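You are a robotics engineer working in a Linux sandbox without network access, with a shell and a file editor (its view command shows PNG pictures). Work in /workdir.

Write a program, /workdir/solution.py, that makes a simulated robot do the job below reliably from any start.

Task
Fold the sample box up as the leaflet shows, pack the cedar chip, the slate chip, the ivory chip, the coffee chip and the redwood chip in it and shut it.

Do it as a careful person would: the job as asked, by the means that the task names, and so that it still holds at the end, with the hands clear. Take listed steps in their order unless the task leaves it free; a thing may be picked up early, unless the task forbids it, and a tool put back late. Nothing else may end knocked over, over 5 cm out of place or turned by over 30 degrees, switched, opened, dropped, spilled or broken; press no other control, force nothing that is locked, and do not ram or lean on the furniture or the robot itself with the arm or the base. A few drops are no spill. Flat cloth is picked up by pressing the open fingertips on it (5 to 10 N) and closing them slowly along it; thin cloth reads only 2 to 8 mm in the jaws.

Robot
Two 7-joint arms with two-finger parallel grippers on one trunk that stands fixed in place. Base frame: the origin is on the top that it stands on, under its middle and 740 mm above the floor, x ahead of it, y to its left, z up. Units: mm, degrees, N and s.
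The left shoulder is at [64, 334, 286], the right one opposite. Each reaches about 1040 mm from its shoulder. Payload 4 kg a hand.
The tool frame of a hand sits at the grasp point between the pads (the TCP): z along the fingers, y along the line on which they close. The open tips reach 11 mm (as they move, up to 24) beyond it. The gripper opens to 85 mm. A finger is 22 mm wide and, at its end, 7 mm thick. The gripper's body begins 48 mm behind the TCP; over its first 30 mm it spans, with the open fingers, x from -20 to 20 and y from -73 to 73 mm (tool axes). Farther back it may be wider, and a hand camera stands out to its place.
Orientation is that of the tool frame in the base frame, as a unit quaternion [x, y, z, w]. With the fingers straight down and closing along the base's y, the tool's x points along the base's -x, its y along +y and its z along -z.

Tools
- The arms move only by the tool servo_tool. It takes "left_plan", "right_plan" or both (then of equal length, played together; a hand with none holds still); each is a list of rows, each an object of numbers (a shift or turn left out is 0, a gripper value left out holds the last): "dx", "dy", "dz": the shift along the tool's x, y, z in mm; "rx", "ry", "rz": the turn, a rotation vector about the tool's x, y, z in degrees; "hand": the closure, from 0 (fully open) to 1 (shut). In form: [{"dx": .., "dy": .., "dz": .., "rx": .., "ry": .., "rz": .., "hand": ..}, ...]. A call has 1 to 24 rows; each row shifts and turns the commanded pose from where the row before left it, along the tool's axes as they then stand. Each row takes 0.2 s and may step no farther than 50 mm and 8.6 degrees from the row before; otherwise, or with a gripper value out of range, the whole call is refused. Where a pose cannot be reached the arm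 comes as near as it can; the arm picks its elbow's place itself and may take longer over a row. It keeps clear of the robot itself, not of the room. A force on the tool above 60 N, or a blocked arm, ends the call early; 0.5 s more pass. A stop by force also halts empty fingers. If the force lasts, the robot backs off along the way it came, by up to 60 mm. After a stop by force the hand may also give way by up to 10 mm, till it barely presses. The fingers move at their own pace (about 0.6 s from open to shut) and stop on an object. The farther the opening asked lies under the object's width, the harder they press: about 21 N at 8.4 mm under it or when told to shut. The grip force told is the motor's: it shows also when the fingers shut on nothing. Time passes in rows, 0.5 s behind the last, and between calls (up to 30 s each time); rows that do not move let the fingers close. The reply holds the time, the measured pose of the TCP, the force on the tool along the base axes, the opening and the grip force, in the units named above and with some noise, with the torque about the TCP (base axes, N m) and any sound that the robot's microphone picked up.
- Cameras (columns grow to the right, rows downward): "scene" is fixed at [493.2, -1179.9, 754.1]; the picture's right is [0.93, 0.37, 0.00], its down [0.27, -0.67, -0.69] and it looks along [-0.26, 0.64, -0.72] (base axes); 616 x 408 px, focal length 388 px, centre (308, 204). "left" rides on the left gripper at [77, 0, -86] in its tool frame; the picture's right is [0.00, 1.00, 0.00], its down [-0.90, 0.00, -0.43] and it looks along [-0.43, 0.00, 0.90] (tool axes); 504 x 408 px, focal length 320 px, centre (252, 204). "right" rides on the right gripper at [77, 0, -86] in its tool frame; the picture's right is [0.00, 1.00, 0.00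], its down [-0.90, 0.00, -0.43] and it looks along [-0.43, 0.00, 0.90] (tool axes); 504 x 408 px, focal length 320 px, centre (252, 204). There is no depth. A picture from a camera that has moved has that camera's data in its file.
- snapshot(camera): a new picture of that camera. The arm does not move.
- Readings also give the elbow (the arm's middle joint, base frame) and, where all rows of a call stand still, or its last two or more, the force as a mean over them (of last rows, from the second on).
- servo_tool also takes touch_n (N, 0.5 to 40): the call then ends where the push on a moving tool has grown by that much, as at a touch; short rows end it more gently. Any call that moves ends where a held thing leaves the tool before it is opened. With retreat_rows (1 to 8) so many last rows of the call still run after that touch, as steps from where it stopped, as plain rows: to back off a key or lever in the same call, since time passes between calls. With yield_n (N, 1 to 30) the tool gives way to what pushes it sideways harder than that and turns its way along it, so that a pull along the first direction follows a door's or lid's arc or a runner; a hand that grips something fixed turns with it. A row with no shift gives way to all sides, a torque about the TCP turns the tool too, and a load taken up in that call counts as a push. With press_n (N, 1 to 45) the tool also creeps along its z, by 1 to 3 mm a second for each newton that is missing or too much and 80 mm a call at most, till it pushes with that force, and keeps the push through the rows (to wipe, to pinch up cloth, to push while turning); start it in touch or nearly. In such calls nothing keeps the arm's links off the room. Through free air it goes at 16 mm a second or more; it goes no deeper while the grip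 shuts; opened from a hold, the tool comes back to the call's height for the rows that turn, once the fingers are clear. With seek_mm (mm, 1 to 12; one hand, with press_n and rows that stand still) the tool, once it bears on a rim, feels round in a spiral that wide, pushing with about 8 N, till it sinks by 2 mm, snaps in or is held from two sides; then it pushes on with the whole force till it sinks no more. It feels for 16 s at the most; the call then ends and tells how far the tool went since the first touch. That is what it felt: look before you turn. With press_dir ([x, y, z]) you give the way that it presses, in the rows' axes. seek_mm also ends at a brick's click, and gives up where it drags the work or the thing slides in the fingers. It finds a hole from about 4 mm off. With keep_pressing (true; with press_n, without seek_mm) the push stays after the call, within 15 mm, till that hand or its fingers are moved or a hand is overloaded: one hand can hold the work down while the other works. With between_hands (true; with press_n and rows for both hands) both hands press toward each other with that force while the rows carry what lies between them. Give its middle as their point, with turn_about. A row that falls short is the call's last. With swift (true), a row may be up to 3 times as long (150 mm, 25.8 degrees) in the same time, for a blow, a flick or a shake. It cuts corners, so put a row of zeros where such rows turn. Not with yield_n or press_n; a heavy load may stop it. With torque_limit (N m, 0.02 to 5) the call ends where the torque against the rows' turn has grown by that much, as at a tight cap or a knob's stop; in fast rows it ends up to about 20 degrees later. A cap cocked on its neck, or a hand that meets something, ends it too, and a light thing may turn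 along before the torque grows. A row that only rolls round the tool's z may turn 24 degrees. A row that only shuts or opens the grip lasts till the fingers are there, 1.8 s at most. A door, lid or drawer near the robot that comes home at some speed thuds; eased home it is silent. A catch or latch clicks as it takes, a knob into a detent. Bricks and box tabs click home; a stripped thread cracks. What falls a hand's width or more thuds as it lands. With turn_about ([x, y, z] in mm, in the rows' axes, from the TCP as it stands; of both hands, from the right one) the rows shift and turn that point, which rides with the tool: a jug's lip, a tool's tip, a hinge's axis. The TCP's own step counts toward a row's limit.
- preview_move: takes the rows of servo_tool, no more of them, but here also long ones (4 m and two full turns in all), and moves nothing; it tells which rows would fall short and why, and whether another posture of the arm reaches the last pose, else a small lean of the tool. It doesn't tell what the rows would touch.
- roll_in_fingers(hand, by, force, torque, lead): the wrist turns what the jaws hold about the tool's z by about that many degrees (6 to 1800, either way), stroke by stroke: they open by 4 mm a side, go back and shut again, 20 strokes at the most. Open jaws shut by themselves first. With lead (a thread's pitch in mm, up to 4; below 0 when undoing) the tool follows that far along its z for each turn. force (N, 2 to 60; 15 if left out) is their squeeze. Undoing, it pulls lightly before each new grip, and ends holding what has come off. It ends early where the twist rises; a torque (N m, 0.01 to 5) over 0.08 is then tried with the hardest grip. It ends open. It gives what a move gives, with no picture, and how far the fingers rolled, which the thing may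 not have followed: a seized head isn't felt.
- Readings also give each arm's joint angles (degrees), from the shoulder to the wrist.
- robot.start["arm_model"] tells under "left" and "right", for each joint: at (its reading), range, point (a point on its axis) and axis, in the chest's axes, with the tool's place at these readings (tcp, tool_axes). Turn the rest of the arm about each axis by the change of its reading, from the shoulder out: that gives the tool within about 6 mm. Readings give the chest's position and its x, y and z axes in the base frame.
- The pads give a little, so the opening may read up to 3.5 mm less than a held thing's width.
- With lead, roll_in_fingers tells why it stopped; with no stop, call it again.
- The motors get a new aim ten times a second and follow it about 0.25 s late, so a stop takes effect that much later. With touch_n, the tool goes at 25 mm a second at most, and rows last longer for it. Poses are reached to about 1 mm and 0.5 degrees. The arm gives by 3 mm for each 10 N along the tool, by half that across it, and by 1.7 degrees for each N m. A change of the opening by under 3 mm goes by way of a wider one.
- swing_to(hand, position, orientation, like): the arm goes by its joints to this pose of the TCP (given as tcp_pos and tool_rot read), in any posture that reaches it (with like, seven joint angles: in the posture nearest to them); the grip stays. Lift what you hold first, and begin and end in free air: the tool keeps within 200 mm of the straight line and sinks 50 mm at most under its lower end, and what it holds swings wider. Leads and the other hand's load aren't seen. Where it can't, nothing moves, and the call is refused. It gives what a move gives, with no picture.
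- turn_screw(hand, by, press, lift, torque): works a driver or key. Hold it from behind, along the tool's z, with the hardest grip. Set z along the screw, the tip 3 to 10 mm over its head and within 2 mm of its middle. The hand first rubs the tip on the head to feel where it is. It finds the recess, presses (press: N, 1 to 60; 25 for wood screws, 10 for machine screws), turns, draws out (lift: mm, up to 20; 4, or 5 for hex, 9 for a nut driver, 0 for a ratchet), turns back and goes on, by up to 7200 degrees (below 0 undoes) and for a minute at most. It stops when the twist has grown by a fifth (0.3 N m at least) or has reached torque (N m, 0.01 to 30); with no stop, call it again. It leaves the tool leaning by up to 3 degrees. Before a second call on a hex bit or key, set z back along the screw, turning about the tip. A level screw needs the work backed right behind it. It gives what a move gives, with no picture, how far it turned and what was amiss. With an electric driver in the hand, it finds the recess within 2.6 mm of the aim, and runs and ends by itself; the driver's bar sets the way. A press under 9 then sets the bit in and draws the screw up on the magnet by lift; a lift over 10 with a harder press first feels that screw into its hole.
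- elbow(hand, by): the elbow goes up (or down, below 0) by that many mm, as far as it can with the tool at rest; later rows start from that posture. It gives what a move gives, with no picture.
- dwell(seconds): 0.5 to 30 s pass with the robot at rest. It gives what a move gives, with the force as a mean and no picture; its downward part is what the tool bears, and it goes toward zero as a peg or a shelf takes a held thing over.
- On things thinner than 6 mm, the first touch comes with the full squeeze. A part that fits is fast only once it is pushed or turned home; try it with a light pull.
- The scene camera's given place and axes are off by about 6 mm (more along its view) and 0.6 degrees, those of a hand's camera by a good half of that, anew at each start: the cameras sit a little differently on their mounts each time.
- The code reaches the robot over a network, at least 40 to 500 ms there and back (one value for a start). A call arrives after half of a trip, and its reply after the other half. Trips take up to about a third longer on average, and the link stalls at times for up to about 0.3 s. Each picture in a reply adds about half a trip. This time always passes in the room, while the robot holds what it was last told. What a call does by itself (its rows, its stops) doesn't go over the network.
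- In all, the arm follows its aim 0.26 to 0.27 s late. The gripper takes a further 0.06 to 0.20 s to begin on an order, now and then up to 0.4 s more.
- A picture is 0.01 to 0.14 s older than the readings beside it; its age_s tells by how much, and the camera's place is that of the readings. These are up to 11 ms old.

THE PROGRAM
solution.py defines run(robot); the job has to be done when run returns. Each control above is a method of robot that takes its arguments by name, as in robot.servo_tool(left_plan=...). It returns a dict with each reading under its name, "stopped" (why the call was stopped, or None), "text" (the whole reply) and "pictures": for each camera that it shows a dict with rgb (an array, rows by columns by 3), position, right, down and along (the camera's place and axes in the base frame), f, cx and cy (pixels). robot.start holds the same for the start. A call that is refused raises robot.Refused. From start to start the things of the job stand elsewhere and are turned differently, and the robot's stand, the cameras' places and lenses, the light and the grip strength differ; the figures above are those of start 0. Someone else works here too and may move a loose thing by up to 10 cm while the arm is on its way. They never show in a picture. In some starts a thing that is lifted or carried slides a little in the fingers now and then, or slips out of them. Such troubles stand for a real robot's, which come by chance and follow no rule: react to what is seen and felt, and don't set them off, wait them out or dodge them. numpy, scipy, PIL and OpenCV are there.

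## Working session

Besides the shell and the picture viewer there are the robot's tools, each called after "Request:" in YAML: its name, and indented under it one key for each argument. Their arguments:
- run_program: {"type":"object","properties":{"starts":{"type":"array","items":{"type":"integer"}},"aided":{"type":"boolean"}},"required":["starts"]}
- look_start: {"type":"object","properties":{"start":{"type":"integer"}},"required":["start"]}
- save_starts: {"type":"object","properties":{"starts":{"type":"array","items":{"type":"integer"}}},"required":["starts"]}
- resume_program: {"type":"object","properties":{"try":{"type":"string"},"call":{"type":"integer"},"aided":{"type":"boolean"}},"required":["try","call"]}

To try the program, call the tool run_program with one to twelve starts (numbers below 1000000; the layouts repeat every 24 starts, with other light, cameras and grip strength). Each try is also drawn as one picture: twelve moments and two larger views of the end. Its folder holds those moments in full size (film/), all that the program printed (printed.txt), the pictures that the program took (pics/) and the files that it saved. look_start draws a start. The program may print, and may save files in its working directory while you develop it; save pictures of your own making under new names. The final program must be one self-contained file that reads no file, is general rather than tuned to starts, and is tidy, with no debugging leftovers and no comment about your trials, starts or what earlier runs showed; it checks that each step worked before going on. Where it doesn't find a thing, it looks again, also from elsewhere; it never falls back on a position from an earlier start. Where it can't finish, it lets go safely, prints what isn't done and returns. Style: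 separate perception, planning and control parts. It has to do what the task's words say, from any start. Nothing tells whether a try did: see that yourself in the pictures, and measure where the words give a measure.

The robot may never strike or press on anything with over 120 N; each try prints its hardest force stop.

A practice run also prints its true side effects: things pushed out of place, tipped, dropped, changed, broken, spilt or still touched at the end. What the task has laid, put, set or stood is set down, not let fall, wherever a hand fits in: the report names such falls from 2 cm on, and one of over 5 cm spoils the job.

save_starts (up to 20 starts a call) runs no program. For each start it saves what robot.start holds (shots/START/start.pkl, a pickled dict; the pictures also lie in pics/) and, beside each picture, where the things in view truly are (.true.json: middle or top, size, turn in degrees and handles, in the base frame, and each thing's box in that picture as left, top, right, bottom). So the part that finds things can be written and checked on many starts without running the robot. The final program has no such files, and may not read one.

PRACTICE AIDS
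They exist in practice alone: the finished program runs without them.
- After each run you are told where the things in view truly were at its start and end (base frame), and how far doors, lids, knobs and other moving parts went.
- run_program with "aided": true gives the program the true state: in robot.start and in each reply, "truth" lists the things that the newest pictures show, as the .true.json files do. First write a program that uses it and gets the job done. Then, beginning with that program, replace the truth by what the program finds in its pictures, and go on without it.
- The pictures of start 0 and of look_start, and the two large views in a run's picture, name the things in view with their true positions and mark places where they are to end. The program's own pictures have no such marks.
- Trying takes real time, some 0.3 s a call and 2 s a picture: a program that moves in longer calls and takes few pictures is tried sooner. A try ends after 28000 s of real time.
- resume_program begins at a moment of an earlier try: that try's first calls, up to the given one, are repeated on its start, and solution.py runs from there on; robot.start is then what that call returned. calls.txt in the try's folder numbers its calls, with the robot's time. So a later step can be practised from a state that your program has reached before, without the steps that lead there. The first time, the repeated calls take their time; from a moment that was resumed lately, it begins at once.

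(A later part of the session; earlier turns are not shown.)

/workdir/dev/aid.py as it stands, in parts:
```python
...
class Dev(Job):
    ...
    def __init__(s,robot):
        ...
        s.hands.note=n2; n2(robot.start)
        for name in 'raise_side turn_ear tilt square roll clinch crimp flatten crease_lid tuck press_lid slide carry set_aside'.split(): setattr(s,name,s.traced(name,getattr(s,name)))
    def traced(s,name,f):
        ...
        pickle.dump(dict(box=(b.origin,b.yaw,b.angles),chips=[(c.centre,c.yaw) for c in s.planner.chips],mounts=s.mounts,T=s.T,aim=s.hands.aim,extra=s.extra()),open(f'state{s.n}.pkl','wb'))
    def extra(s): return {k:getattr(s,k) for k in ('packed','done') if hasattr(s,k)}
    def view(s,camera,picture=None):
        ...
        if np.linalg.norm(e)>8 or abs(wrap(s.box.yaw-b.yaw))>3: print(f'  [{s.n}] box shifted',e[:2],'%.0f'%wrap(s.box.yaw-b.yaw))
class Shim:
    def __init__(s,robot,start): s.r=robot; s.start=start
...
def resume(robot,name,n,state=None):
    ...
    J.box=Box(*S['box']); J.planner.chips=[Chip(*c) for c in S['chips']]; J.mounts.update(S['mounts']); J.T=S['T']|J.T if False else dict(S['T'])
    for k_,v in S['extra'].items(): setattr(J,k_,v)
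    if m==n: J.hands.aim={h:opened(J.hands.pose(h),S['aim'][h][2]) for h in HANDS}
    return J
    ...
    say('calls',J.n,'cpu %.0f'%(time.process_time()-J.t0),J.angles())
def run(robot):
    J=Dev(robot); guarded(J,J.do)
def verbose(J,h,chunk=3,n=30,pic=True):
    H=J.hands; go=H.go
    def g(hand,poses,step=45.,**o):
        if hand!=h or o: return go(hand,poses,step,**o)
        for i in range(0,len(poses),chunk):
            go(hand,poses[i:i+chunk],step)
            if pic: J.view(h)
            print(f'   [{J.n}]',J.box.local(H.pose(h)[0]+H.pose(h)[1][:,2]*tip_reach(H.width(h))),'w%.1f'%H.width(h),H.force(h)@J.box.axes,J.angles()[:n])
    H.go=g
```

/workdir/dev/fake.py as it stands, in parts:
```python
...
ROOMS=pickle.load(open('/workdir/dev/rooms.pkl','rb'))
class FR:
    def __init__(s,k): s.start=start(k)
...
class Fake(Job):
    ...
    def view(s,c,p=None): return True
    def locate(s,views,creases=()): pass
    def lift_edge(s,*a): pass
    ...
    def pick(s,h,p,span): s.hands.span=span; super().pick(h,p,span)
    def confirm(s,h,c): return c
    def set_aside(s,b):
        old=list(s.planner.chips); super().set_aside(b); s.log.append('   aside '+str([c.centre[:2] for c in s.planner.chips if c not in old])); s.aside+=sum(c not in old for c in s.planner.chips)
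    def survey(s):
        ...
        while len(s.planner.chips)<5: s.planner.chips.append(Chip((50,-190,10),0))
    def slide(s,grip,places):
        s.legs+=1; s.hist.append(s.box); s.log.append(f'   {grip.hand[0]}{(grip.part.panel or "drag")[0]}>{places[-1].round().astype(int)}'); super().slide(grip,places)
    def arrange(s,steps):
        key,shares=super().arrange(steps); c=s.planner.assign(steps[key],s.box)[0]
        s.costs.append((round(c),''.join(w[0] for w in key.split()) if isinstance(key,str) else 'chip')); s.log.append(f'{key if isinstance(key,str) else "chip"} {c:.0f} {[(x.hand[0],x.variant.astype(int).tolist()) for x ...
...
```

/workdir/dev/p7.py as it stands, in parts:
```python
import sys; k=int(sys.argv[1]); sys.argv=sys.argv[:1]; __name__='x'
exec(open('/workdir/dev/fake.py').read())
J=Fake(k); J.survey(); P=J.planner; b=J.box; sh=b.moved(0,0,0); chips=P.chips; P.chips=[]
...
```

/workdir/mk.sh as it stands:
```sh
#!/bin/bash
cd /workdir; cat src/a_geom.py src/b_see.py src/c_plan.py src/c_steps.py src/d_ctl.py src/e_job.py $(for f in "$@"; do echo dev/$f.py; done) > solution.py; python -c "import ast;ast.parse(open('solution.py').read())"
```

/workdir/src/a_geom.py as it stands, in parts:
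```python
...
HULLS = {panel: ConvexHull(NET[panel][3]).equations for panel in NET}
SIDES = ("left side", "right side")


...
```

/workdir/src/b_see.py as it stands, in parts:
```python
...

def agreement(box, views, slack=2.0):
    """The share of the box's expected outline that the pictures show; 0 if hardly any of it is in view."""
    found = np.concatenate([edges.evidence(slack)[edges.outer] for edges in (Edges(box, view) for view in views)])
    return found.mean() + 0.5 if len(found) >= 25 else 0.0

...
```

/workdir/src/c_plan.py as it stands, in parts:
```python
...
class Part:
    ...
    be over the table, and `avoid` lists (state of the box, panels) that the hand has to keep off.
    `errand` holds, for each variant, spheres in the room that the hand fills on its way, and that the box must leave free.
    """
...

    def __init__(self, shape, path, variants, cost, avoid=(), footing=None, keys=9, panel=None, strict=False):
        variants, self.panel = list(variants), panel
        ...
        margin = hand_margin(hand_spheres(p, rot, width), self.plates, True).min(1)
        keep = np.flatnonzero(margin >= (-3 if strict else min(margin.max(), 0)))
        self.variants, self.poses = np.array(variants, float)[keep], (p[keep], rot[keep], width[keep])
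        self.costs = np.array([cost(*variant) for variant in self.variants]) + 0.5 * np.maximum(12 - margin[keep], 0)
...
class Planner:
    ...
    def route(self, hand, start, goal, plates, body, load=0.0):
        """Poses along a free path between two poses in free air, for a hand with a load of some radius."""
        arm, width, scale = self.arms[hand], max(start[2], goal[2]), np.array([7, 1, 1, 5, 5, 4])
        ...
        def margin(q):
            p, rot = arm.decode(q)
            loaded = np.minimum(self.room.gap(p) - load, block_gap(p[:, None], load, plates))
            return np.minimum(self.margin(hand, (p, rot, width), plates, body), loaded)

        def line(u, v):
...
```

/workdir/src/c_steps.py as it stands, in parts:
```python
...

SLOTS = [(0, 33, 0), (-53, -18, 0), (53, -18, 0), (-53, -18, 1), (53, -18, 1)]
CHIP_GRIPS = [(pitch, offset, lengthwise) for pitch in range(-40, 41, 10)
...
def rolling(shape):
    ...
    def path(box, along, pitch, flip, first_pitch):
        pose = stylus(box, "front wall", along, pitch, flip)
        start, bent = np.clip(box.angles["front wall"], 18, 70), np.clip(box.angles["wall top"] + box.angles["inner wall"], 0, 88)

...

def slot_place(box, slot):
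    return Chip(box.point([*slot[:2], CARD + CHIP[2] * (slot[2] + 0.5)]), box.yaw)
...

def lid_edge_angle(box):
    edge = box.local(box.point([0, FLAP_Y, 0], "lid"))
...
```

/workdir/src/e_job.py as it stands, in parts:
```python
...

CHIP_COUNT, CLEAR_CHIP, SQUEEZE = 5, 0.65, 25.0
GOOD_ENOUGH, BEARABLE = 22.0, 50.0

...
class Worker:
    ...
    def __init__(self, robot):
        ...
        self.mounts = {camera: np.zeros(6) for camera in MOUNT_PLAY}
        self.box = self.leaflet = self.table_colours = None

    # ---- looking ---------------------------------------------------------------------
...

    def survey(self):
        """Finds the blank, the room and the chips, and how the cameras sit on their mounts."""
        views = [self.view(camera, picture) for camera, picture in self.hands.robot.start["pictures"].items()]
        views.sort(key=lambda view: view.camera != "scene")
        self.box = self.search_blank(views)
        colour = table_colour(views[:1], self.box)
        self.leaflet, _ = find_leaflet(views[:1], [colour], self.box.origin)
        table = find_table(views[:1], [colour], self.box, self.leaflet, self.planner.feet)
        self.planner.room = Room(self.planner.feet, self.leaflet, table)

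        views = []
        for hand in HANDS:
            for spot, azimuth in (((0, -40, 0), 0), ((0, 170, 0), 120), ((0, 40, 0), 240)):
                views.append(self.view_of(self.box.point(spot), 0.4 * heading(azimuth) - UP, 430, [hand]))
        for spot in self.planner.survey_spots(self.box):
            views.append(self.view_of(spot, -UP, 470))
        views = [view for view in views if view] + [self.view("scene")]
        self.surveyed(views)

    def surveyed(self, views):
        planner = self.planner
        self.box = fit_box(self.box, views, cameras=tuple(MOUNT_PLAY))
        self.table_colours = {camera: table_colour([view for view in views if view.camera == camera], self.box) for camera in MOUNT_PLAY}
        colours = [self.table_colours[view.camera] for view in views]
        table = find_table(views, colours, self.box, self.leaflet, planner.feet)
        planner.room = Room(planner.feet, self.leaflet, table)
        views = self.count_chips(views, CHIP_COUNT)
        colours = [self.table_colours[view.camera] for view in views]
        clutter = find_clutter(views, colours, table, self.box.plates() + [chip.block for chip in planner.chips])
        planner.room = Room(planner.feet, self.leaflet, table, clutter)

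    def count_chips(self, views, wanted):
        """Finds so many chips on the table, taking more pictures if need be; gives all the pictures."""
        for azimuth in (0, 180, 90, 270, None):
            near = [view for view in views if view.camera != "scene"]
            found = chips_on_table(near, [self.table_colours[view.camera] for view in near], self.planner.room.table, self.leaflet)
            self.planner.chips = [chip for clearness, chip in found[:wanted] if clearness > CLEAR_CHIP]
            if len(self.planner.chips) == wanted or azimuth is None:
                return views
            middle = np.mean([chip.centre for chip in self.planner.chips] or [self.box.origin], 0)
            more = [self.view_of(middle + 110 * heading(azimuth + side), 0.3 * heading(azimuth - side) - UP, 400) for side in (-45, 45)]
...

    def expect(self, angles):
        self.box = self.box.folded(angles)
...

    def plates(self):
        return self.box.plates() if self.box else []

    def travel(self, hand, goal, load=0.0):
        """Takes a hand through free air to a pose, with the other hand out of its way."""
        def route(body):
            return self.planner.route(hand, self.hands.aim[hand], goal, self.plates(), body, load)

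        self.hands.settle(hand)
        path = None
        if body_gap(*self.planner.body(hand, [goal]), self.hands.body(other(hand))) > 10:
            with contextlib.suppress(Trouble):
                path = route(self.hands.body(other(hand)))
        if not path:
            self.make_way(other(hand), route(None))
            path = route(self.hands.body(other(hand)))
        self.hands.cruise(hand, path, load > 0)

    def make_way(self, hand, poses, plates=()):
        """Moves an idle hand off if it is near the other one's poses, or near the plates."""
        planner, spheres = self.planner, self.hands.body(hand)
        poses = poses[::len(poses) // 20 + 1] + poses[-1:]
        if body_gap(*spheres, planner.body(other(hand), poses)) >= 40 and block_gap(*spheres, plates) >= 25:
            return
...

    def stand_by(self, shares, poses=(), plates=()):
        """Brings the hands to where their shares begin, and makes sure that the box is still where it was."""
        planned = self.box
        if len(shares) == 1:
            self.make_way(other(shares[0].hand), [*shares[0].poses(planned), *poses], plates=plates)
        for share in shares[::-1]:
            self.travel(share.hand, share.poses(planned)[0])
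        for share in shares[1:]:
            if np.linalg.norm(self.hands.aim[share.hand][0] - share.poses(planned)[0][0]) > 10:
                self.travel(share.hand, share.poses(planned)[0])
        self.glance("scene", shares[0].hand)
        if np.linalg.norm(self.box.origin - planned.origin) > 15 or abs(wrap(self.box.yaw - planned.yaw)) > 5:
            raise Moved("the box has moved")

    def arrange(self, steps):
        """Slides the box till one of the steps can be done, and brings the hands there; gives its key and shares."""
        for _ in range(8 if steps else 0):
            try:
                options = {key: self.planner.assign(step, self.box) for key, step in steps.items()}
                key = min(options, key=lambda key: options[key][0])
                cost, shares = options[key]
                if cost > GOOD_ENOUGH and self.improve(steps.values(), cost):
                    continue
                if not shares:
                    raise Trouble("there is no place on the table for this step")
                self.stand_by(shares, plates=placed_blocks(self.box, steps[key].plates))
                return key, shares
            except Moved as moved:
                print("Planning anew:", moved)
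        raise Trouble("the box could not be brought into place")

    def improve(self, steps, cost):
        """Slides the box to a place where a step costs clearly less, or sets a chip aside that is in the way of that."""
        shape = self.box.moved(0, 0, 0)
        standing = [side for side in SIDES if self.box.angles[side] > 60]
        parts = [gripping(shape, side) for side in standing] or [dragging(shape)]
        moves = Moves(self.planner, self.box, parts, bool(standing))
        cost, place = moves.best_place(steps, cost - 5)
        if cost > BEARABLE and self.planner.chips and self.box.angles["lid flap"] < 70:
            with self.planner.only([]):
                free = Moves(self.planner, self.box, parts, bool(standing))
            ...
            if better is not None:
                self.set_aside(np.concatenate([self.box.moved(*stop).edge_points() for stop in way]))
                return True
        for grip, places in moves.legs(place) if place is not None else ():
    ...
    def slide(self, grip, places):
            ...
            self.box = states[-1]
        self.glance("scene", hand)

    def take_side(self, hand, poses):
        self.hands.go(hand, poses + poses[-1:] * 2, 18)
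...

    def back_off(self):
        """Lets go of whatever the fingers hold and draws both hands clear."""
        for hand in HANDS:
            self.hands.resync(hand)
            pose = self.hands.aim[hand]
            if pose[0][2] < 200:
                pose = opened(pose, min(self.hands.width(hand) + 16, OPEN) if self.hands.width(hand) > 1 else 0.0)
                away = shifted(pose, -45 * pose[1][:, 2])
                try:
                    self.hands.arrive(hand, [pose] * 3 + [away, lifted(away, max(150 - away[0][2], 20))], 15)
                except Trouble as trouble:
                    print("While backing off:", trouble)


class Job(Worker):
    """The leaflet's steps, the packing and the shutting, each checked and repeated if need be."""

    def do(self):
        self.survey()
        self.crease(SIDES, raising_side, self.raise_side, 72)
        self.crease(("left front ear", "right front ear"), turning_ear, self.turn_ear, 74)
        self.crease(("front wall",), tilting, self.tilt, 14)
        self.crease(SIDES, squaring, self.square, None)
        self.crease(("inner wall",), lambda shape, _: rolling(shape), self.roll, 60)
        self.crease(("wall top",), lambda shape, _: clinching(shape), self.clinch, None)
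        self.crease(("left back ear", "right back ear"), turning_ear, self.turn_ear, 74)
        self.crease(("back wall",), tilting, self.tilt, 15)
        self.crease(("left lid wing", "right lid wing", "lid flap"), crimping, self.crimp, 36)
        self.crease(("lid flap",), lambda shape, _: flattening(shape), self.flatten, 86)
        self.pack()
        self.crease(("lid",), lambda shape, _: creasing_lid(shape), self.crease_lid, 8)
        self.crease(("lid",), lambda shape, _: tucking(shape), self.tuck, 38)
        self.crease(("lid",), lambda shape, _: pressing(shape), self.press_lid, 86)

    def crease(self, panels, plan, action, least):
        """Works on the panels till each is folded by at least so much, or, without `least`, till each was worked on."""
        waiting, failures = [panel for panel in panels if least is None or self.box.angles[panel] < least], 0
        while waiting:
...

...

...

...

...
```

View /workdir/pics/a.png

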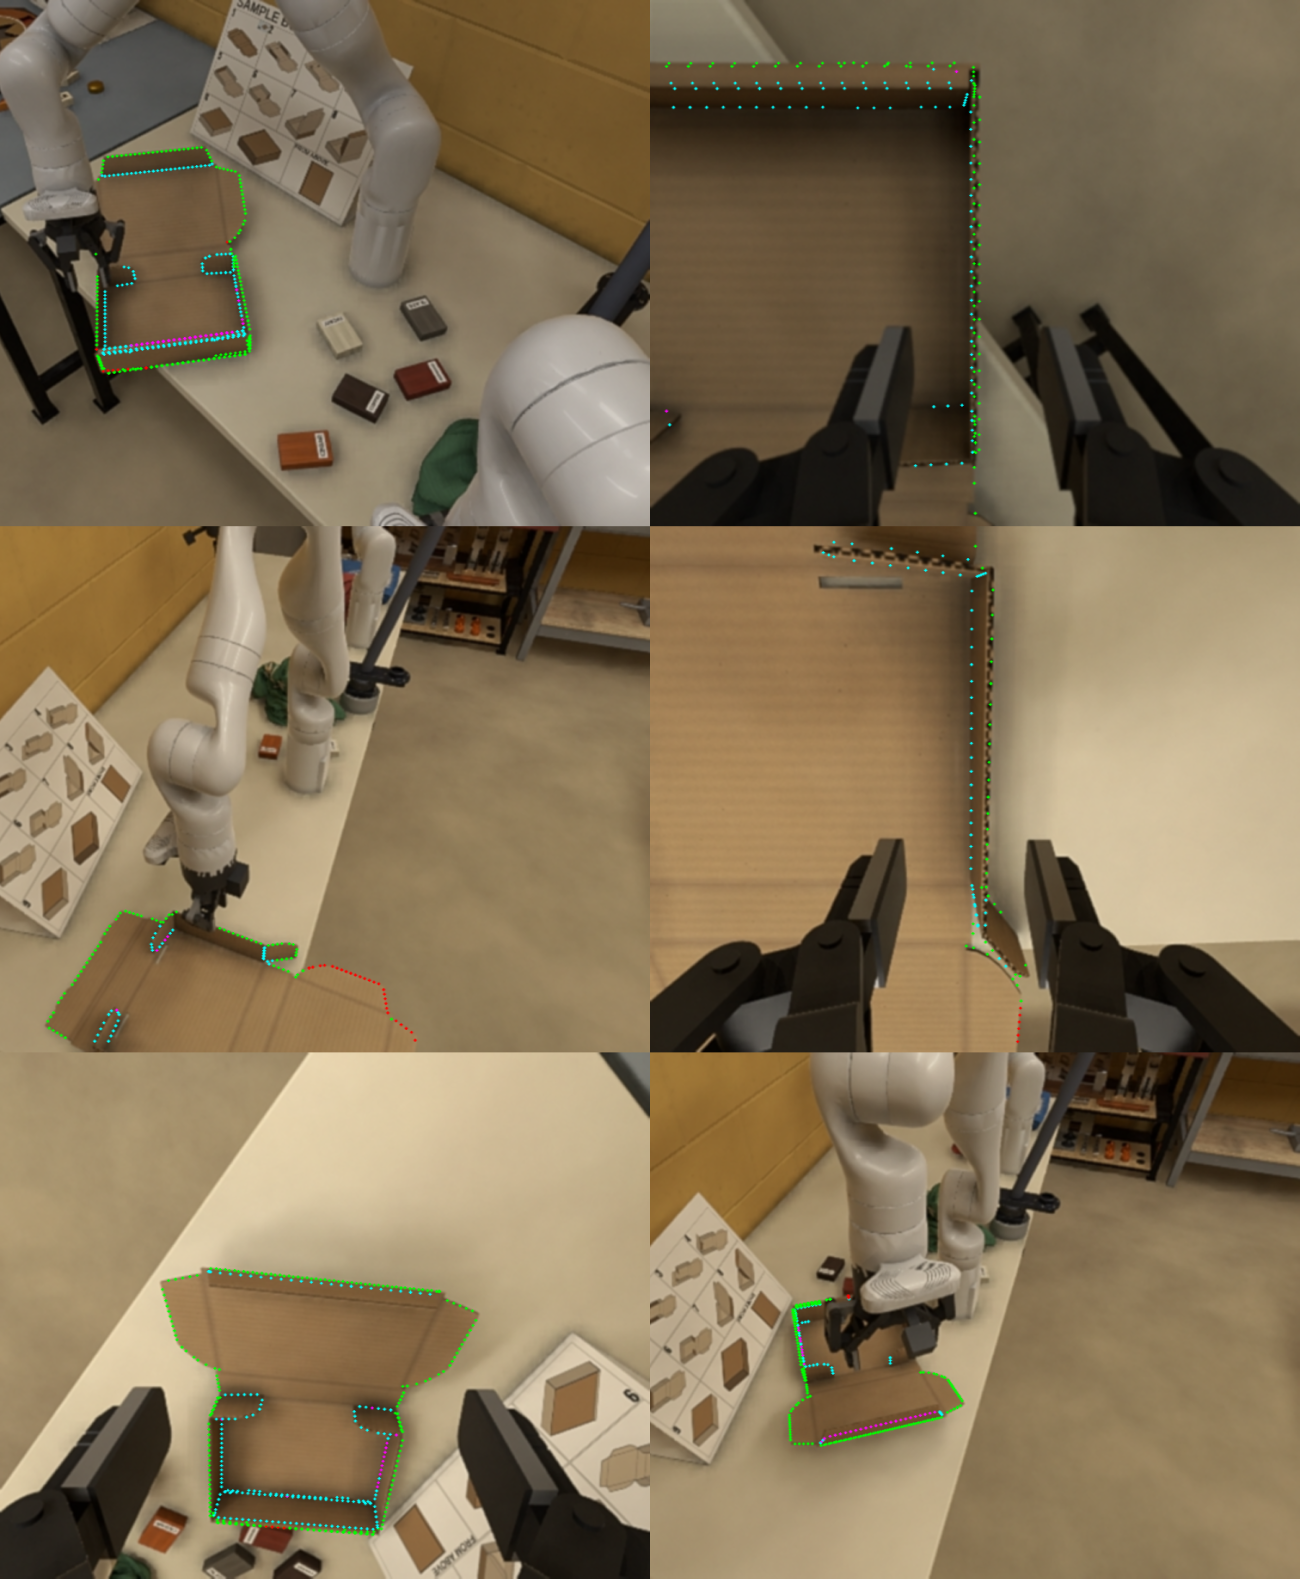

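```bash
cd /workdir && cp src/e_job.py /tmp/e_job_old.py && python - <<'P'
def sub(f,a,b):
    t=open(f).read(); assert t.count(a)==1,(f,a,t.count(a)); open(f,'w').write(t.replace(a,b))
def between(f,a,z,b):
    t=open(f).read(); i=t.index(a); j=t.index(z,i) if z else len(t); open(f,'w').write(t[:i]+b+t[j:])
E='src/e_job.py'
sub(E,'''CHIP_COUNT, CLEAR_CHIP, SQUEEZE = 5, 0.65, 25.0
''','''CHIP_COUNT, SQUEEZE = 5, 25.0
CLEAR_BOX, CLEAR_CHIP = 0.66, 0.65
''')
sub(E,'''        self.box = self.leaflet = self.table_colours = None
''','''        self.box = self.leaflet = self.table_colours = self.laden = self.lost_at = None
        self.packed = []
''')
between(E,'    def survey(self):','    def expect(self','''    def survey(self):
        """Finds the blank, the room and the chips, and how the cameras sit on their mounts."""
        views = [self.view(camera, picture) for camera, picture in self.hands.robot.start["pictures"].items()]
        views.sort(key=lambda view: view.camera != "scene")
        for _ in range(3):
            self.box = self.search_blank(views)
            colour = table_colour(views[:1], self.box)
            self.leaflet, _ = find_leaflet(views[:1], [colour], self.box.origin)
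            table = find_table(views[:1], [colour], self.box, self.leaflet, self.planner.feet)
            self.planner.room = Room(self.planner.feet, self.leaflet, table)
            views = self.tour()
            if self.calibrated(views):
                return self.map_table(views)
            views = [view for view in (self.view("scene"), self.view_of(self.box.origin, -UP, 520)) if view]
        raise Trouble("the flat blank is not found")

    def search_blank(self, views):
        box, share = find_blank(views[:1])
        if share < 0.8:
            box, share = find_blank(views)
        return box

    def tour(self):
        """Pictures of the blank by all the cameras, and of the table round it."""
        views = [self.view_of(self.box.point(spot), 0.4 * heading(azimuth) - UP, 430, [hand]) for hand in HANDS
                 for spot, azimuth in (((0, -40, 0), 0), ((0, 170, 0), 120), ((0, 40, 0), 240))]
        views += [self.view_of(spot, -UP, 470) for spot in self.planner.survey_spots(self.box)]
        return [view for view in views if view] + [self.view("scene")]

    def calibrated(self, views):
        """Fits the blank and the cameras' mounts; False if the pictures do not agree on one place for it."""
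        self.box = fit_box(self.box, views, cameras=tuple(MOUNT_PLAY))
        shares = [share for share in (agreement(self.box, [view], least=60) for view in views) if share > 0]
        if shares and min(shares) > 0.5:
            return True
        self.mounts.update(dict.fromkeys(MOUNT_PLAY, np.zeros(6)))
        return False

    def map_table(self, views):
        planner = self.planner
        self.table_colours = {camera: table_colour([view for view in views if view.camera == camera] or views, self.box)
                              for camera in MOUNT_PLAY}
        table = find_table(views, self.tables_in(views), self.box, self.leaflet, planner.feet)
        planner.room = Room(planner.feet, self.leaflet, table)
        views = views[-1:] + self.seek_chips(views[:-1])
        clutter = find_clutter(views, self.tables_in(views), table, self.plates() + [chip.block for chip in planner.chips])
        planner.room = Room(planner.feet, self.leaflet, table, clutter)

    def tables_in(self, views):
        return [self.table_colours[view.camera] for view in views]

    def missing(self):
        return CHIP_COUNT - len(self.packed) - len(self.planner.chips)

    def seek_chips(self, views, near=None):
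        """Finds the chips that are not accounted for, with more pictures till they all show; gives the pictures."""
        planner, known = self.planner, list(self.planner.chips)

        def outlooks():
            for reach, azimuth in ((0, 0), (60, 180), *((140, azimuth) for azimuth in (45, 225, 135, 315))):
                middle = np.mean([chip.centre for chip in planner.chips] or [self.box.origin], 0) if near is None else near
                yield middle + reach * heading(azimuth), 0.25 * heading(azimuth + 90) - UP, 400
            for spot in (self.box.origin, *planner.survey_spots(self.box)):
                yield spot, -UP, 450

        for outlook in itertools.chain([None], outlooks()):
            views = views + [view for view in [outlook and self.view_of(*outlook)] if view]
            found = chips_on_table(views, self.tables_in(views), planner.room.table, self.leaflet)
            if near is not None:
                found += chips_on_card(views, self.box)
            others = [chip.centre[:2] for chip in known] + [self.box.point(chip.centre)[:2] for chip in self.packed]
            new = [chip for clearness, chip in found
                   if clearness > CLEAR_CHIP and all(np.linalg.norm(chip.centre[:2] - place) > 38 for place in others)]
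            planner.chips = (known + new)[:CHIP_COUNT - len(self.packed)]
            if not self.missing():
                break
        return views

    def locate(self, views, creases=()):
        """Fits the box to the pictures; False if they do not bear the fit out."""
        box, share = track_box(self.box, views, creases)
        if share >= CLEAR_BOX:
            self.box = box
        return share >= CLEAR_BOX

    def glance(self, *hands, creases=()):
        return self.locate([self.view(camera) for camera in ("scene", *hands)], creases)

    def inspect(self, *creases):
        """Takes a good look at the box, and at how far the named creases stand."""
        target, way, views = self.box.point([0, 20, 0]), -UP, []
        if creases:
            target = np.mean([middle for middle, _, _ in self.box.plates(creases)], 0)
            slant = -0.9 if creases[0] == "lid flap" else 0.0 if "lid" in creases[-1] else 0.4
            way = slant * unit((self.box.origin - target) * [1, 1, 0]) - UP
        for distance, swing in ((340, 0 * UP), (450, 0.4 * heading(0)), (450, 0.4 * heading(120)), (520, 0.4 * heading(240))):
            views += [view for view in [self.view_of(target, way + swing, distance)] if view]
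            if self.locate(views + [self.view("scene")], creases):
                return
        raise Trouble("the box is not to be seen")

    def keep_track(self, hand):
        if not self.glance(hand):
            self.inspect()

''')
between(E,'    def plates(self):','    def make_way(','''    def plates(self):
        """The box's panels and the chips in it, as blocks."""
        return self.box.plates() + placed_blocks(self.box, [chip.block for chip in self.packed])

    def travel(self, hand, goal):
        """Takes a hand through free air to a pose, with the other hand out of its way."""
        laden = self.laden == hand
        goal = opened(goal, SQUEEZE) if laden else goal

        def route(body):
            return self.planner.route(hand, self.hands.aim[hand], goal, self.plates(), body, 50.0 * laden)

        self.hands.settle(hand)
        path = None
        if body_gap(*self.planner.body(hand, [goal]), self.hands.body(other(hand))) > 10:
            with contextlib.suppress(Trouble):
                path = route(self.hands.body(other(hand)))
        if not path:
            self.make_way(other(hand), route(None))
            path = route(self.hands.body(other(hand)))
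        self.hands.cruise(hand, path, laden)

''')
between(E,'    def stand_by(','    def improve(','''    def stand_by(self, shares, poses=(), plates=()):
        """Brings the hands to where their shares begin, and makes sure that the box is still where it was."""
        planned = self.box

        def line_up():
            if len(shares) == 1:
                self.make_way(other(shares[0].hand), [*shares[0].poses(planned), *poses], plates=plates)
            for share in shares[::-1]:
                self.travel(share.hand, share.poses(planned)[0])
            for share in shares[1:]:
                if np.linalg.norm(self.hands.aim[share.hand][0] - share.poses(planned)[0][0]) > 10:
                    self.travel(share.hand, share.poses(planned)[0])

        line_up()
        seen = self.glance(shares[0].hand)
        if not seen:
            self.inspect()
        if np.linalg.norm(self.box.origin - planned.origin) > 15 or abs(wrap(self.box.yaw - planned.yaw)) > 5:
            raise Moved("the box has moved")
        if not seen:
            line_up()

    def arrange(self, steps, line_up=True):
        """Slides the box till one of the steps can be done, and brings the hands there; gives its key and shares."""
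        for _ in range(8):
            try:
                self.recover_chips()
                options = {key: self.planner.assign(step, self.box) for key, step in steps.items()}
                key = min(options, key=lambda key: options[key][0])
                cost, shares = options[key]
                if cost > GOOD_ENOUGH and self.improve(steps.values(), cost):
                    continue
                if not shares:
                    raise Trouble("there is no place on the table for this step")
                if line_up:
                    self.stand_by(shares, plates=placed_blocks(self.box, steps[key].plates))
                return key, shares
            except Moved as moved:
                print("Planning anew:", moved)
        raise Trouble("the box could not be brought into place")

''')
between(E,'    def set_aside(','    def slide(','@@SLIDE@@')
sub(E,'@@SLIDE@@','')
sub(E,'''                self.set_aside(np.concatenate([self.box.moved(*stop).edge_points() for stop in way]))
''','''                self.clear(np.concatenate([self.box.moved(*stop).edge_points() for stop in way]))
''')
sub(E,'''        self.glance("scene", hand)

    def take_side''','''        self.keep_track(hand)

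    def take_side''')
between(E,'    def back_off(self):','    def hold(self','''    def back_off(self):
        """Lets go of whatever the fingers hold and draws both hands clear."""
        hands = self.hands
        for hand in HANDS:
            try:
                hands.resync(hand)
                if self.laden == hand and hands.holds(hand):
                    hands.go(hand, [lifted(hands.aim[hand], 15 - hands.aim[hand][0][2])], 5, touch_n=3.0)
                    self.lost_at = hands.aim[hand][0] * [1, 1, 0]
                pose = hands.aim[hand]
                if pose[0][2] < 200:
                    pose = opened(pose, min(hands.width(hand) + 16, OPEN) if hands.width(hand) > 1 else 0.0)
                    away = shifted(pose, -45 * pose[1][:, 2])
                    hands.arrive(hand, [pose] * 3 + [away, lifted(away, max(150 - away[0][2], 20))], 15)
            except Trouble as trouble:
                print("While backing off:", trouble)
        self.laden = None

    # ---- the chips -------------------------------------------------------------------

    def recover_chips(self):
        """Looks for a chip that was dropped or moved, and takes it off the card if it lies there."""
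        if self.lost_at is None:
            return
        near, self.lost_at = self.lost_at, None
        self.seek_chips([], near)
        for chip in [chip for chip in self.planner.chips if chip.centre[2] > CHIP[2] / 2 + 1]:
            try:
                self.set_aside(chip, self.box.edge_points())
            except Trouble as trouble:
                print("A chip stays where it fell:", trouble)
                if chip in self.planner.chips and covers("base", self.box.local(chip.centre)[:2]):
                    self.planner.chips.remove(chip)
                    self.count_as_packed(chip)

    def count_as_packed(self, chip):
        self.packed.append(Chip(self.box.local(chip.centre), chip.yaw - self.box.yaw))

    def clear(self, busy):
        """Sets aside the chips that lie near the `busy` points, or else the nearest one."""
        near = KDTree(busy)
        chips = sorted(self.planner.chips, key=lambda chip: near.query(chip.centre)[0])
        for chip in chips[:max(sum(near.query(chip.centre)[0] < 55 for chip in chips), 1)]:
            self.set_aside(chip, busy)

    def set_aside(self, chip, busy):
        hand, grip, there, turned = self.planner.store(chip, self.plates(), busy)
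        with self.carrying(hand, chip, grip, chip_path(there, grip, turned)):
            self.put(hand, chip_path(there, grip, turned))
        self.planner.chips.append(fit_chip([self.view(hand)], there)[0])

    @contextlib.contextmanager
    def carrying(self, hand, chip, grip, poses):
        """Picks a chip up for a way through the poses, and puts it back if that fails."""
        ways = self.planner.picks(hand, chip, self.plates()) if chip in self.planner.chips else {}
        if grip not in ways:
            raise Moved("the chip cannot be taken that way any more")
        path = chip_path(chip, grip, ways[grip][1])
        self.make_way(other(hand), path + poses)
        self.travel(hand, path[0])
        seen, clearness = fit_chip([self.view(hand)], chip)
        self.planner.chips.remove(chip)
        self.lost_at = chip.centre
        if clearness < CLEAR_CHIP:
            raise Moved("the chip is not where it was")
        path = chip_path(seen, grip, ways[grip][1])
        self.pick(hand, path, CHIP[int(grip[2])])
        self.laden = hand
        try:
            self.hands.go(hand, [opened(pose, SQUEEZE) for pose in path[-2::-1]], 25, holding=True)
            yield
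            self.lost_at = None
        except Trouble:
            if self.hands.holds(hand):
                self.put(hand, path)
            else:
                self.laden, self.lost_at = None, self.hands.aim[hand][0] * [1, 1, 0]
            raise

    def pick(self, hand, path, span):
        hands = self.hands
        hands.go(hand, [lifted(path[-1], 35)])
        if hands.go(hand, path[-1:], 10, touch_n=8.0):
            raise Trouble("a finger came down on something beside the chip")
        hands.go(hand, [opened(path[-1], SQUEEZE)] * 5)
        if abs(hands.width(hand) - span + 1.5) > 4:
            raise Trouble("the fingers did not get the chip")

    def put(self, hand, poses):
        """Carries the chip over its place, lowers it till it touches, and lets go."""
        hands, (over, near, down) = self.hands, (opened(pose, SQUEEZE) for pose in poses)
        self.travel(hand, over)
        if not hands.go(hand, [near], 20, holding=True, touch_n=6.0):
            hands.go(hand, [lifted(down, -22)], 4, holding=True, touch_n=3.0)
        if not hands.holds(hand) or hands.aim[hand][0][2] > down[0][2] + 14:
            hands.arrive(hand, [over], 25)
            raise Trouble("the chip did not get down to its place")
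        down = opened(hands.aim[hand], poses[-1][2])
        hands.arrive(hand, [down] * 4 + [lifted(down, 25), poses[0]], 25)
        self.laden = None


class Job(Worker):
    """The leaflet's steps, the packing and the shutting, each checked and repeated if need be."""

    def stages(self):
        return {"finding the things": self.survey, "folding up the sides": self.fold_sides,
                "rolling the front wall": self.fold_front, "folding the back and the lid": self.fold_back,
                "packing the chips": self.pack, "shutting the box": self.shut}

    def fold_sides(self):
        self.crease(SIDES, raising_side, self.raise_side, 72)

    def fold_front(self):
        self.crease(("left front ear", "right front ear"), turning_ear, self.turn_ear, 72)
        self.crease(("front wall",), tilting, self.tilt, 10)
        self.crease(SIDES, squaring, self.square, None)
        self.crease(("inner wall",), lambda shape, _: rolling(shape), self.roll, 85)
        self.crease(("wall top",), lambda shape, _: clinching(shape), self.clinch, None)

    def fold_back(self):
        self.crease(("left back ear", "right back ear"), turning_ear, self.turn_ear, 72)
        self.crease(("back wall",), tilting, self.tilt, 15)
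        self.crease((*WINGS, "lid flap"), crimping, self.crimp, 36)
        self.crease(("lid flap",), lambda shape, _: flattening(shape), self.flatten, 86)

    def shut(self):
        self.crease(("lid",), lambda shape, _: creasing_lid(shape), self.crease_lid, 8)
        self.crease(("lid",), lambda shape, _: tucking(shape), self.tuck, 38)
        self.crease(("lid",), lambda shape, _: pressing(shape), self.press_lid, 86)

    def crease(self, panels, plan, action, least):
        """Works on the panels till each is folded by at least so much, or, without `least`, till each was worked on."""
        waiting, failures = list(panels), 0
        while waiting := [panel for panel in waiting if least is None or self.box.angles[panel] < least]:
            steps = {panel: plan(self.box.moved(0, 0, 0), panel) for panel in waiting}
            for part in (part for step in steps.values() for part in step.parts):
                part.costs = part.costs + 5 * failures * self.planner.rng.normal(size=len(part.costs))
            panel = waiting[0]
            try:
                panel, shares = self.arrange(steps)
                action(panel, *shares)
                if least is not None and self.box.angles[panel] < least:
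                    raise Trouble(f"it stands at {self.box.angles[panel]:.0f} degrees")
                waiting.remove(panel)
            except Trouble as trouble:
                failures += 1
                if failures > 3 + 2 * len(panels):
                    raise Trouble(f"the {panel} is not folded: {trouble}")
                print(f"Trying the {panel} again:", trouble)
                self.back_off()
                self.inspect(*limb(panel))

''')
sub(E,'self.glance(worker.hand, holder.hand)','self.glance(worker.hand)')
sub(E,'''            self.glance(hand, holder.hand, creases=[side])
            if self.box.angles[side] < 12:
''','''            if not self.glance(hand, holder.hand, creases=[side]) or self.box.angles[side] < 12:
''')
sub(E,'''"inner wall": 100})
        self.glance("scene", worker.hand)''','''"inner wall": 100})
        self.keep_track(worker.hand)''')
sub(E,'''        self.expect({"front wall": 90, "wall top": 85, "inner wall": 95})
        self.glance("scene", worker.hand)''','''        self.expect(dict.fromkeys((*SIDES, "left front ear", "right front ear"), 90) | {"wall top": 82, "inner wall": 98})
        self.keep_track(worker.hand)''')
between(E,'    def pack(self):','    def crease_lid(','''    def pack(self):
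        for _ in range(CHIP_COUNT + 10):
            try:
                self.recover_chips()
                if not self.planner.chips and self.missing():
                    self.seek_chips([], self.box.origin)
                if not self.planner.chips:
                    break
                self.pack_one()
            except Trouble as trouble:
                print("Trying a chip again:", trouble)
                self.back_off()
                self.inspect()
        if len(self.packed) < CHIP_COUNT:
            raise Trouble(f"only {len(self.packed)} chips are in the box")

    def pack_one(self):
        shape = self.box.moved(0, 0, 0)
        picks = {(chip, hand): self.planner.picks(hand, chip, []) for chip in self.planner.chips for hand in HANDS}
        for slot in free_slots(self.packed):
            steps = {key: packing(shape, slot, self.packed, *key, ways) for key, ways in picks.items() if ways}
            if any(len(step.parts[0].costs) for step in steps.values()):
                break
        else:
            return self.clear(self.box.edge_points())
        (chip, hand), (share,) = self.arrange(steps, line_up=False)
        with self.carrying(hand, chip, tuple(share.variant[:3]), share.poses(self.box)):
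            self.stand_by([share])
            self.put(hand, share.poses(self.box))
        seen, clearness = fit_chip([self.view(hand)], slot_place(self.box, slot))
        self.count_as_packed(seen if clearness > CLEAR_CHIP else slot_place(self.box, slot))

''')
open(E,'a').write('''

def run(robot):
    job = Job(robot)
    stages = job.stages()
    try:
        for name in list(stages):
            stages[name]()
            del stages[name]
    except (Trouble, robot.Refused) as trouble:
        print(f"Not done: {', '.join(stages)} ({trouble}).")
    job.back_off()
''')
sub('src/a_geom.py','''SIDES = ("left side", "right side")
''','''SIDES, WINGS = ("left side", "right side"), ("left lid wing", "right lid wing")
''')
B='src/b_see.py'
sub(B,'def agreement(box, views, slack=2.0):','def agreement(box, views, slack=2.0, least=25):')
sub(B,'0 if hardly any of it is in view."""','0 if fewer than `least` points are in view."""')
sub(B,'len(found) >= 25','len(found) >= least')
open(B,'a').write('''

def chips_on_card(views, box):
    """(Clearness, chip) for the chips that lie on the base or on panels that are still flat."""
    flat = lattice((-160, -190), (160, 340), 7).reshape(-1, 2)
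    lying = [panel for panel in NET if box.placement(panel)[0][2, 2] > 0.99]
    centres = box.point(level(flat[np.any([covers(panel, flat) for panel in lying], 0)], CARD + CHIP[2] / 2))
    return find_chips(dict.fromkeys(views, lambda points: np.ones(points.shape[:-1], bool)), centres)
''')
S='src/c_steps.py'
sub(S,'SLOTS = [(0, 33, 0), (-53, -18, 0), (53, -18, 0), (-53, -18, 1), (53, -18, 1)]','SLOTS = [(0, 38), (-53, -18), (53, -18), (-53, -30), (53, -30), (0, -25), (-53, 20), (53, 20)]')
between(S,'def slot_place(','def lid_edge_angle','''def free_slots(packed):
    """Places in the box's frame for the next chip: first beside those that are packed, then on top of one."""
    lower = [chip for chip in packed if chip.centre[2] < CHIP[2]]
    upper = [chip.block for chip in packed if chip not in lower]
    outline = level(rim(CHIP[:2] / 2 * [(-1, -1), (1, -1), (1, 1), (-1, 1)], 8.0, 0.0)[0])
    places = [np.array([*slot, CARD + CHIP[2] / 2]) for slot in SLOTS]
    places = [place for place in places if block_gap(place + outline, 0.0, [chip.block for chip in lower]) > 4.5]
    tops = [np.clip(chip.centre + UP * CHIP[2], [-53, -30, 0], [53, 42, WALL]) for chip in lower[::-1]]
    return places + [top for top in tops if block_gap(top + outline, 0.0, upper) > 4.5]


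def slot_place(box, slot):
    return Chip(box.point(slot), box.yaw)


def packing(shape, slot, packed, chip, hand, picks):
    """The hand sets a chip down in a slot, in the grip with which it picked the chip up."""
    def path(box, *variant):
        over, near, down = (chip_pose(slot_place(box, slot), variant[:3], variant[3], height, 8)
                            for height in (120 - slot[2], 25, 5))
        return [over], [near, down]

    variants = [(*grip, turned) for grip in picks for turned in (0, 180)]
    gaps = block_gap(hand_spheres(*stack([path(shape, *variant)[1][1] for variant in variants])), HAND_RADII,
                     [neighbour.block for neighbour in packed])
    work = Part(shape, path, variants, lambda *variant: picks[variant[:3]][0], [(shape, NET)], allowed=gaps >= 3)
    work.errand = np.array([hand_spheres(*stack([chip_pose(chip, grip, picks[grip][1], height) for height in (14, HOVER)]))
                            for grip in map(tuple, work.variants[:, :3])])
    return Step([work], footing=list(itertools.product((-85, 85), (-60, 60))), hands=[hand])


''')
sub(S,'start, bent = np.clip(box.angles["front wall"], 18, 70)','start, bent = np.clip(box.angles["front wall"], 14, 70)')
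C='src/c_plan.py'
sub(C,'keys=9, panel=None, strict=False):','keys=9, panel=None, allowed=None):')
sub(C,'''        keep = np.flatnonzero(margin >= (-3 if strict else min(margin.max(), 0)))
''','''        keep = np.flatnonzero(margin >= min(margin.max(), 0) if allowed is None else allowed & (margin >= -3))
''')
sub(C,'''    `errand` holds,''','''    With `allowed`, only those variants are kept, and none at all if none keeps off the panels.
    `errand` holds,''')
sub(C,'''            loaded = np.minimum(self.room.gap(p) - load, block_gap(p[:, None], load, plates))
            return np.minimum(self.margin(hand, (p, rot, width), plates, body), loaded)
''','''            margins = [self.margin(hand, (p, rot, width), plates, body), self.room.gap(p) - load, block_gap(p[:, None], load, plates)]
            return np.min(margins + ([self.room.table.depth(p) - load] if load else []), axis=0)
''')
sub(C,'for a hand with a load of some radius."""','for a hand whose load, of some radius, stays over the table."""')
# dev
A='dev/aid.py'
sub(A,'tuck press_lid slide carry set_aside','tuck press_lid slide pack_one set_aside')
between(A,'    def surveyed(','class Shim','''    def do(s):
        for f in s.stages().values(): f()
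        s.back_off()
    def calibrated(s,views):
        pickle.dump(dict(views=s.packv(views),T=s.T,box=(s.box.origin,s.box.yaw),leaflet=(s.leaflet.origin,bearing(s.leaflet.axes[:,0]))),open('survey.pkl','wb'))
        r=super().calibrated(views); print('calibrated',r,[round(agreement(s.box,[v],least=60),2) for v in views]); return r
    def map_table(s,views):
        super().map_table(views); t=s.T.get('sample box'); P=s.planner
        pickle.dump(dict(room=(P.room.field,P.room.flat_field,P.room.table.yaw,P.room.table.reaches),colours=s.table_colours,leaflet=(s.leaflet.origin,bearing(s.leaflet.axes[:,0]))),open('room.pkl','wb'))
        if t: print('survey',len(views),(s.box.origin-t['centre'])[:2],'%.1f'%wrap(s.box.yaw-t['yaw']),P.room.table.yaw,P.room.table.reaches,s.chip_err(P.chips))
    def chip_err(s,chips):
        TC=[v['centre'] for n,v in s.T.items() if 'chip' in n]
        return [round(min(np.linalg.norm(c.centre-x) for x in TC)) for c in chips] if TC else ''
    def seek_chips(s,views,near=None):
        n=s.n; v=super().seek_chips(views,near)
        if near is not None or s.n>n:
            print(f'  [{n}-{s.n}] seek',near,len(v),'missing',s.missing(),s.chip_err(s.planner.chips)); pickle.dump(dict(views=s.packv(v),T=s.T,mounts=s.mounts,box=(s.box.origin,s.box.yaw,s.box.angles)),open(f'seek{s.n}.pkl','wb'))
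        return v
    def count_as_packed(s,chip):
        super().count_as_packed(chip); print(f'  [{s.n}] packed',s.packed[-1].centre,'%.0f'%wrap(s.packed[-1].yaw),s.chip_err([chip]))
    def locate(s,views,creases=()):
        b=s.box; s.k+=1; t=s.T.get('sample box'); fresh=s.fresh; s.fresh=set()
        pickle.dump(dict(views=s.packv(views),box=(b.origin,b.yaw,b.angles,b.rests_on),creases=creases,T=s.T,fresh=fresh,mounts=s.mounts,n=s.n),open(f'loc{s.n:04d}.pkl','wb'))
        ok=super().locate(views,creases); e=s.box.origin-b.origin
        if not ok: print(f'  [{s.n}] SEE unsure',[v.camera for v in views]); return ok
        if np.linalg.norm(e)>8 or abs(wrap(s.box.yaw-b.yaw))>3: print(f'  [{s.n}] box shifted',e[:2],'%.0f'%wrap(s.box.yaw-b.yaw))
        if t and b.rests_on=='base':
            A={c:a for c,a in s.true_angles().items() if 'sample box '+c in fresh}; e=(s.box.origin-t['centre'])[:2]; y=wrap(s.box.yaw-t['yaw'])
            ea={AB(c):(round(s.box.angles[c]),round(A[c])) for c in A if abs(s.box.angles[c]-A[c])>(6 if c in creases else 14) and (c in creases or s.box.angles[c])}
            if np.linalg.norm(e)>4 or abs(y)>1.5 or ea: print(f'  [{s.n}] SEE err',e,'%.1f'%y,ea)
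            if s.CHEAT and (np.linalg.norm(e)>8 or abs(y)>3 or any(abs(s.box.angles[c]-A[c])>15 for c in creases if c in A)):
                print('  CHEATED'); s.box=Box(t['centre'],t['yaw'],s.box.angles|{c:A[c] for c in creases if c in A})
        return ok
''')
sub(A,"def extra(s): return {k:getattr(s,k) for k in ('packed','done') if hasattr(s,k)}","def extra(s): return [(c.centre,c.yaw) for c in s.packed]")
sub(A,"    for k_,v in S['extra'].items(): setattr(J,k_,v)\n","    J.packed=[Chip(*c) for c in S['extra']]\n")
F='dev/fake.py'
sub(F,"def locate(s,views,creases=()): pass","def locate(s,views,creases=()): return True\n    def do(s):\n        for f in s.stages().values(): f()")
sub(F,"    def confirm(s,h,c): return c\n","")
sub(F,"def set_aside(s,b):\n        old=list(s.planner.chips); super().set_aside(b)","def set_aside(s,c,b):\n        old=list(s.planner.chips); super().set_aside(c,b)")
sub(F,"def arrange(s,steps):\n        key,shares=super().arrange(steps)","def arrange(s,steps,**k):\n        key,shares=super().arrange(steps,**k)")
sub(F,"class FR:","fit_chip=lambda v,c:(c,1.)\nclass FR:")
P
(timeout 1500 python dev/fake.py > /tmp/fake_all.txt 2>&1 &); sleep 420; cat /tmp/fake_all.txt
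```

```text
0 ok legs 12 aside 0 worst [(32, 'ls'), (33, 'rs'), (34, 'iw')] t 47 notes 0
1 ok legs 10 aside 4 worst [(29, 'lfe'), (29, 'rs'), (37, 'ls')] t 69 notes 0
2 ok legs 12 aside 0 worst [(26, 'rfe'), (28, 'iw'), (38, 'ls')] t 55 notes 0
3 ok legs 12 aside 0 worst [(35, 'iw'), (42, 'rs'), (53, 'ls')] t 49 notes 0
5 ok legs 10 aside 0 worst [(26, 'rs'), (29, 'rfe'), (34, 'ls')] t 41 notes 0
4 ok legs 14 aside 4 worst [(44, 'lfe'), (53, 'ls'), (63, 'rs')] t 84 notes 0
6 ok legs 10 aside 0 worst [(20, 'rs'), (22, 'rfe'), (32, 'ls')] t 33 notes 0
7 ok legs 11 aside 0 worst [(27, 'iw'), (29, 'rfe'), (40, 'ls')] t 40 notes 0
8 ok legs 12 aside 0 worst [(27, 'rfe'), (38, 'iw'), (61, 'ls')] t 38 notes 0
10 ok legs 13 aside 0 worst [(27, 'ls'), (33, 'iw'), (36, 'rs')] t 37 notes 0
9 ok legs 13 aside 3 worst [(16, 'chip'), (18, 'ls'), (20, 'rs')] t 47 notes 0
11 ok legs 11 aside 0 worst [(26, 'ls'), (26, 'rs'), (27, 'rbe')] t 34 notes 0
12 ok legs 9 aside 3 worst [(25, 'rs'), (29, 'ls'), (31, 'rfe')] t 47 notes 0
13 ok legs 10 aside 0 worst [(20, 'chip'), (30, 'ls'), (52, 'rs')] t 30 notes 0
14 ok legs 8 aside 0 worst [(15, 'rs'), (17, 'bw'), (24, 'ls')] t 26 notes 0
16 ok legs 9 aside 3 worst [(16, 'ls'), (21, 'rbe'), (37, 'rs')] t 50 notes 0
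15 ok legs 11 aside 3 worst [(29, 'iw'), (37, 'rs'), (38, 'ls')] t 69 notes 0
```

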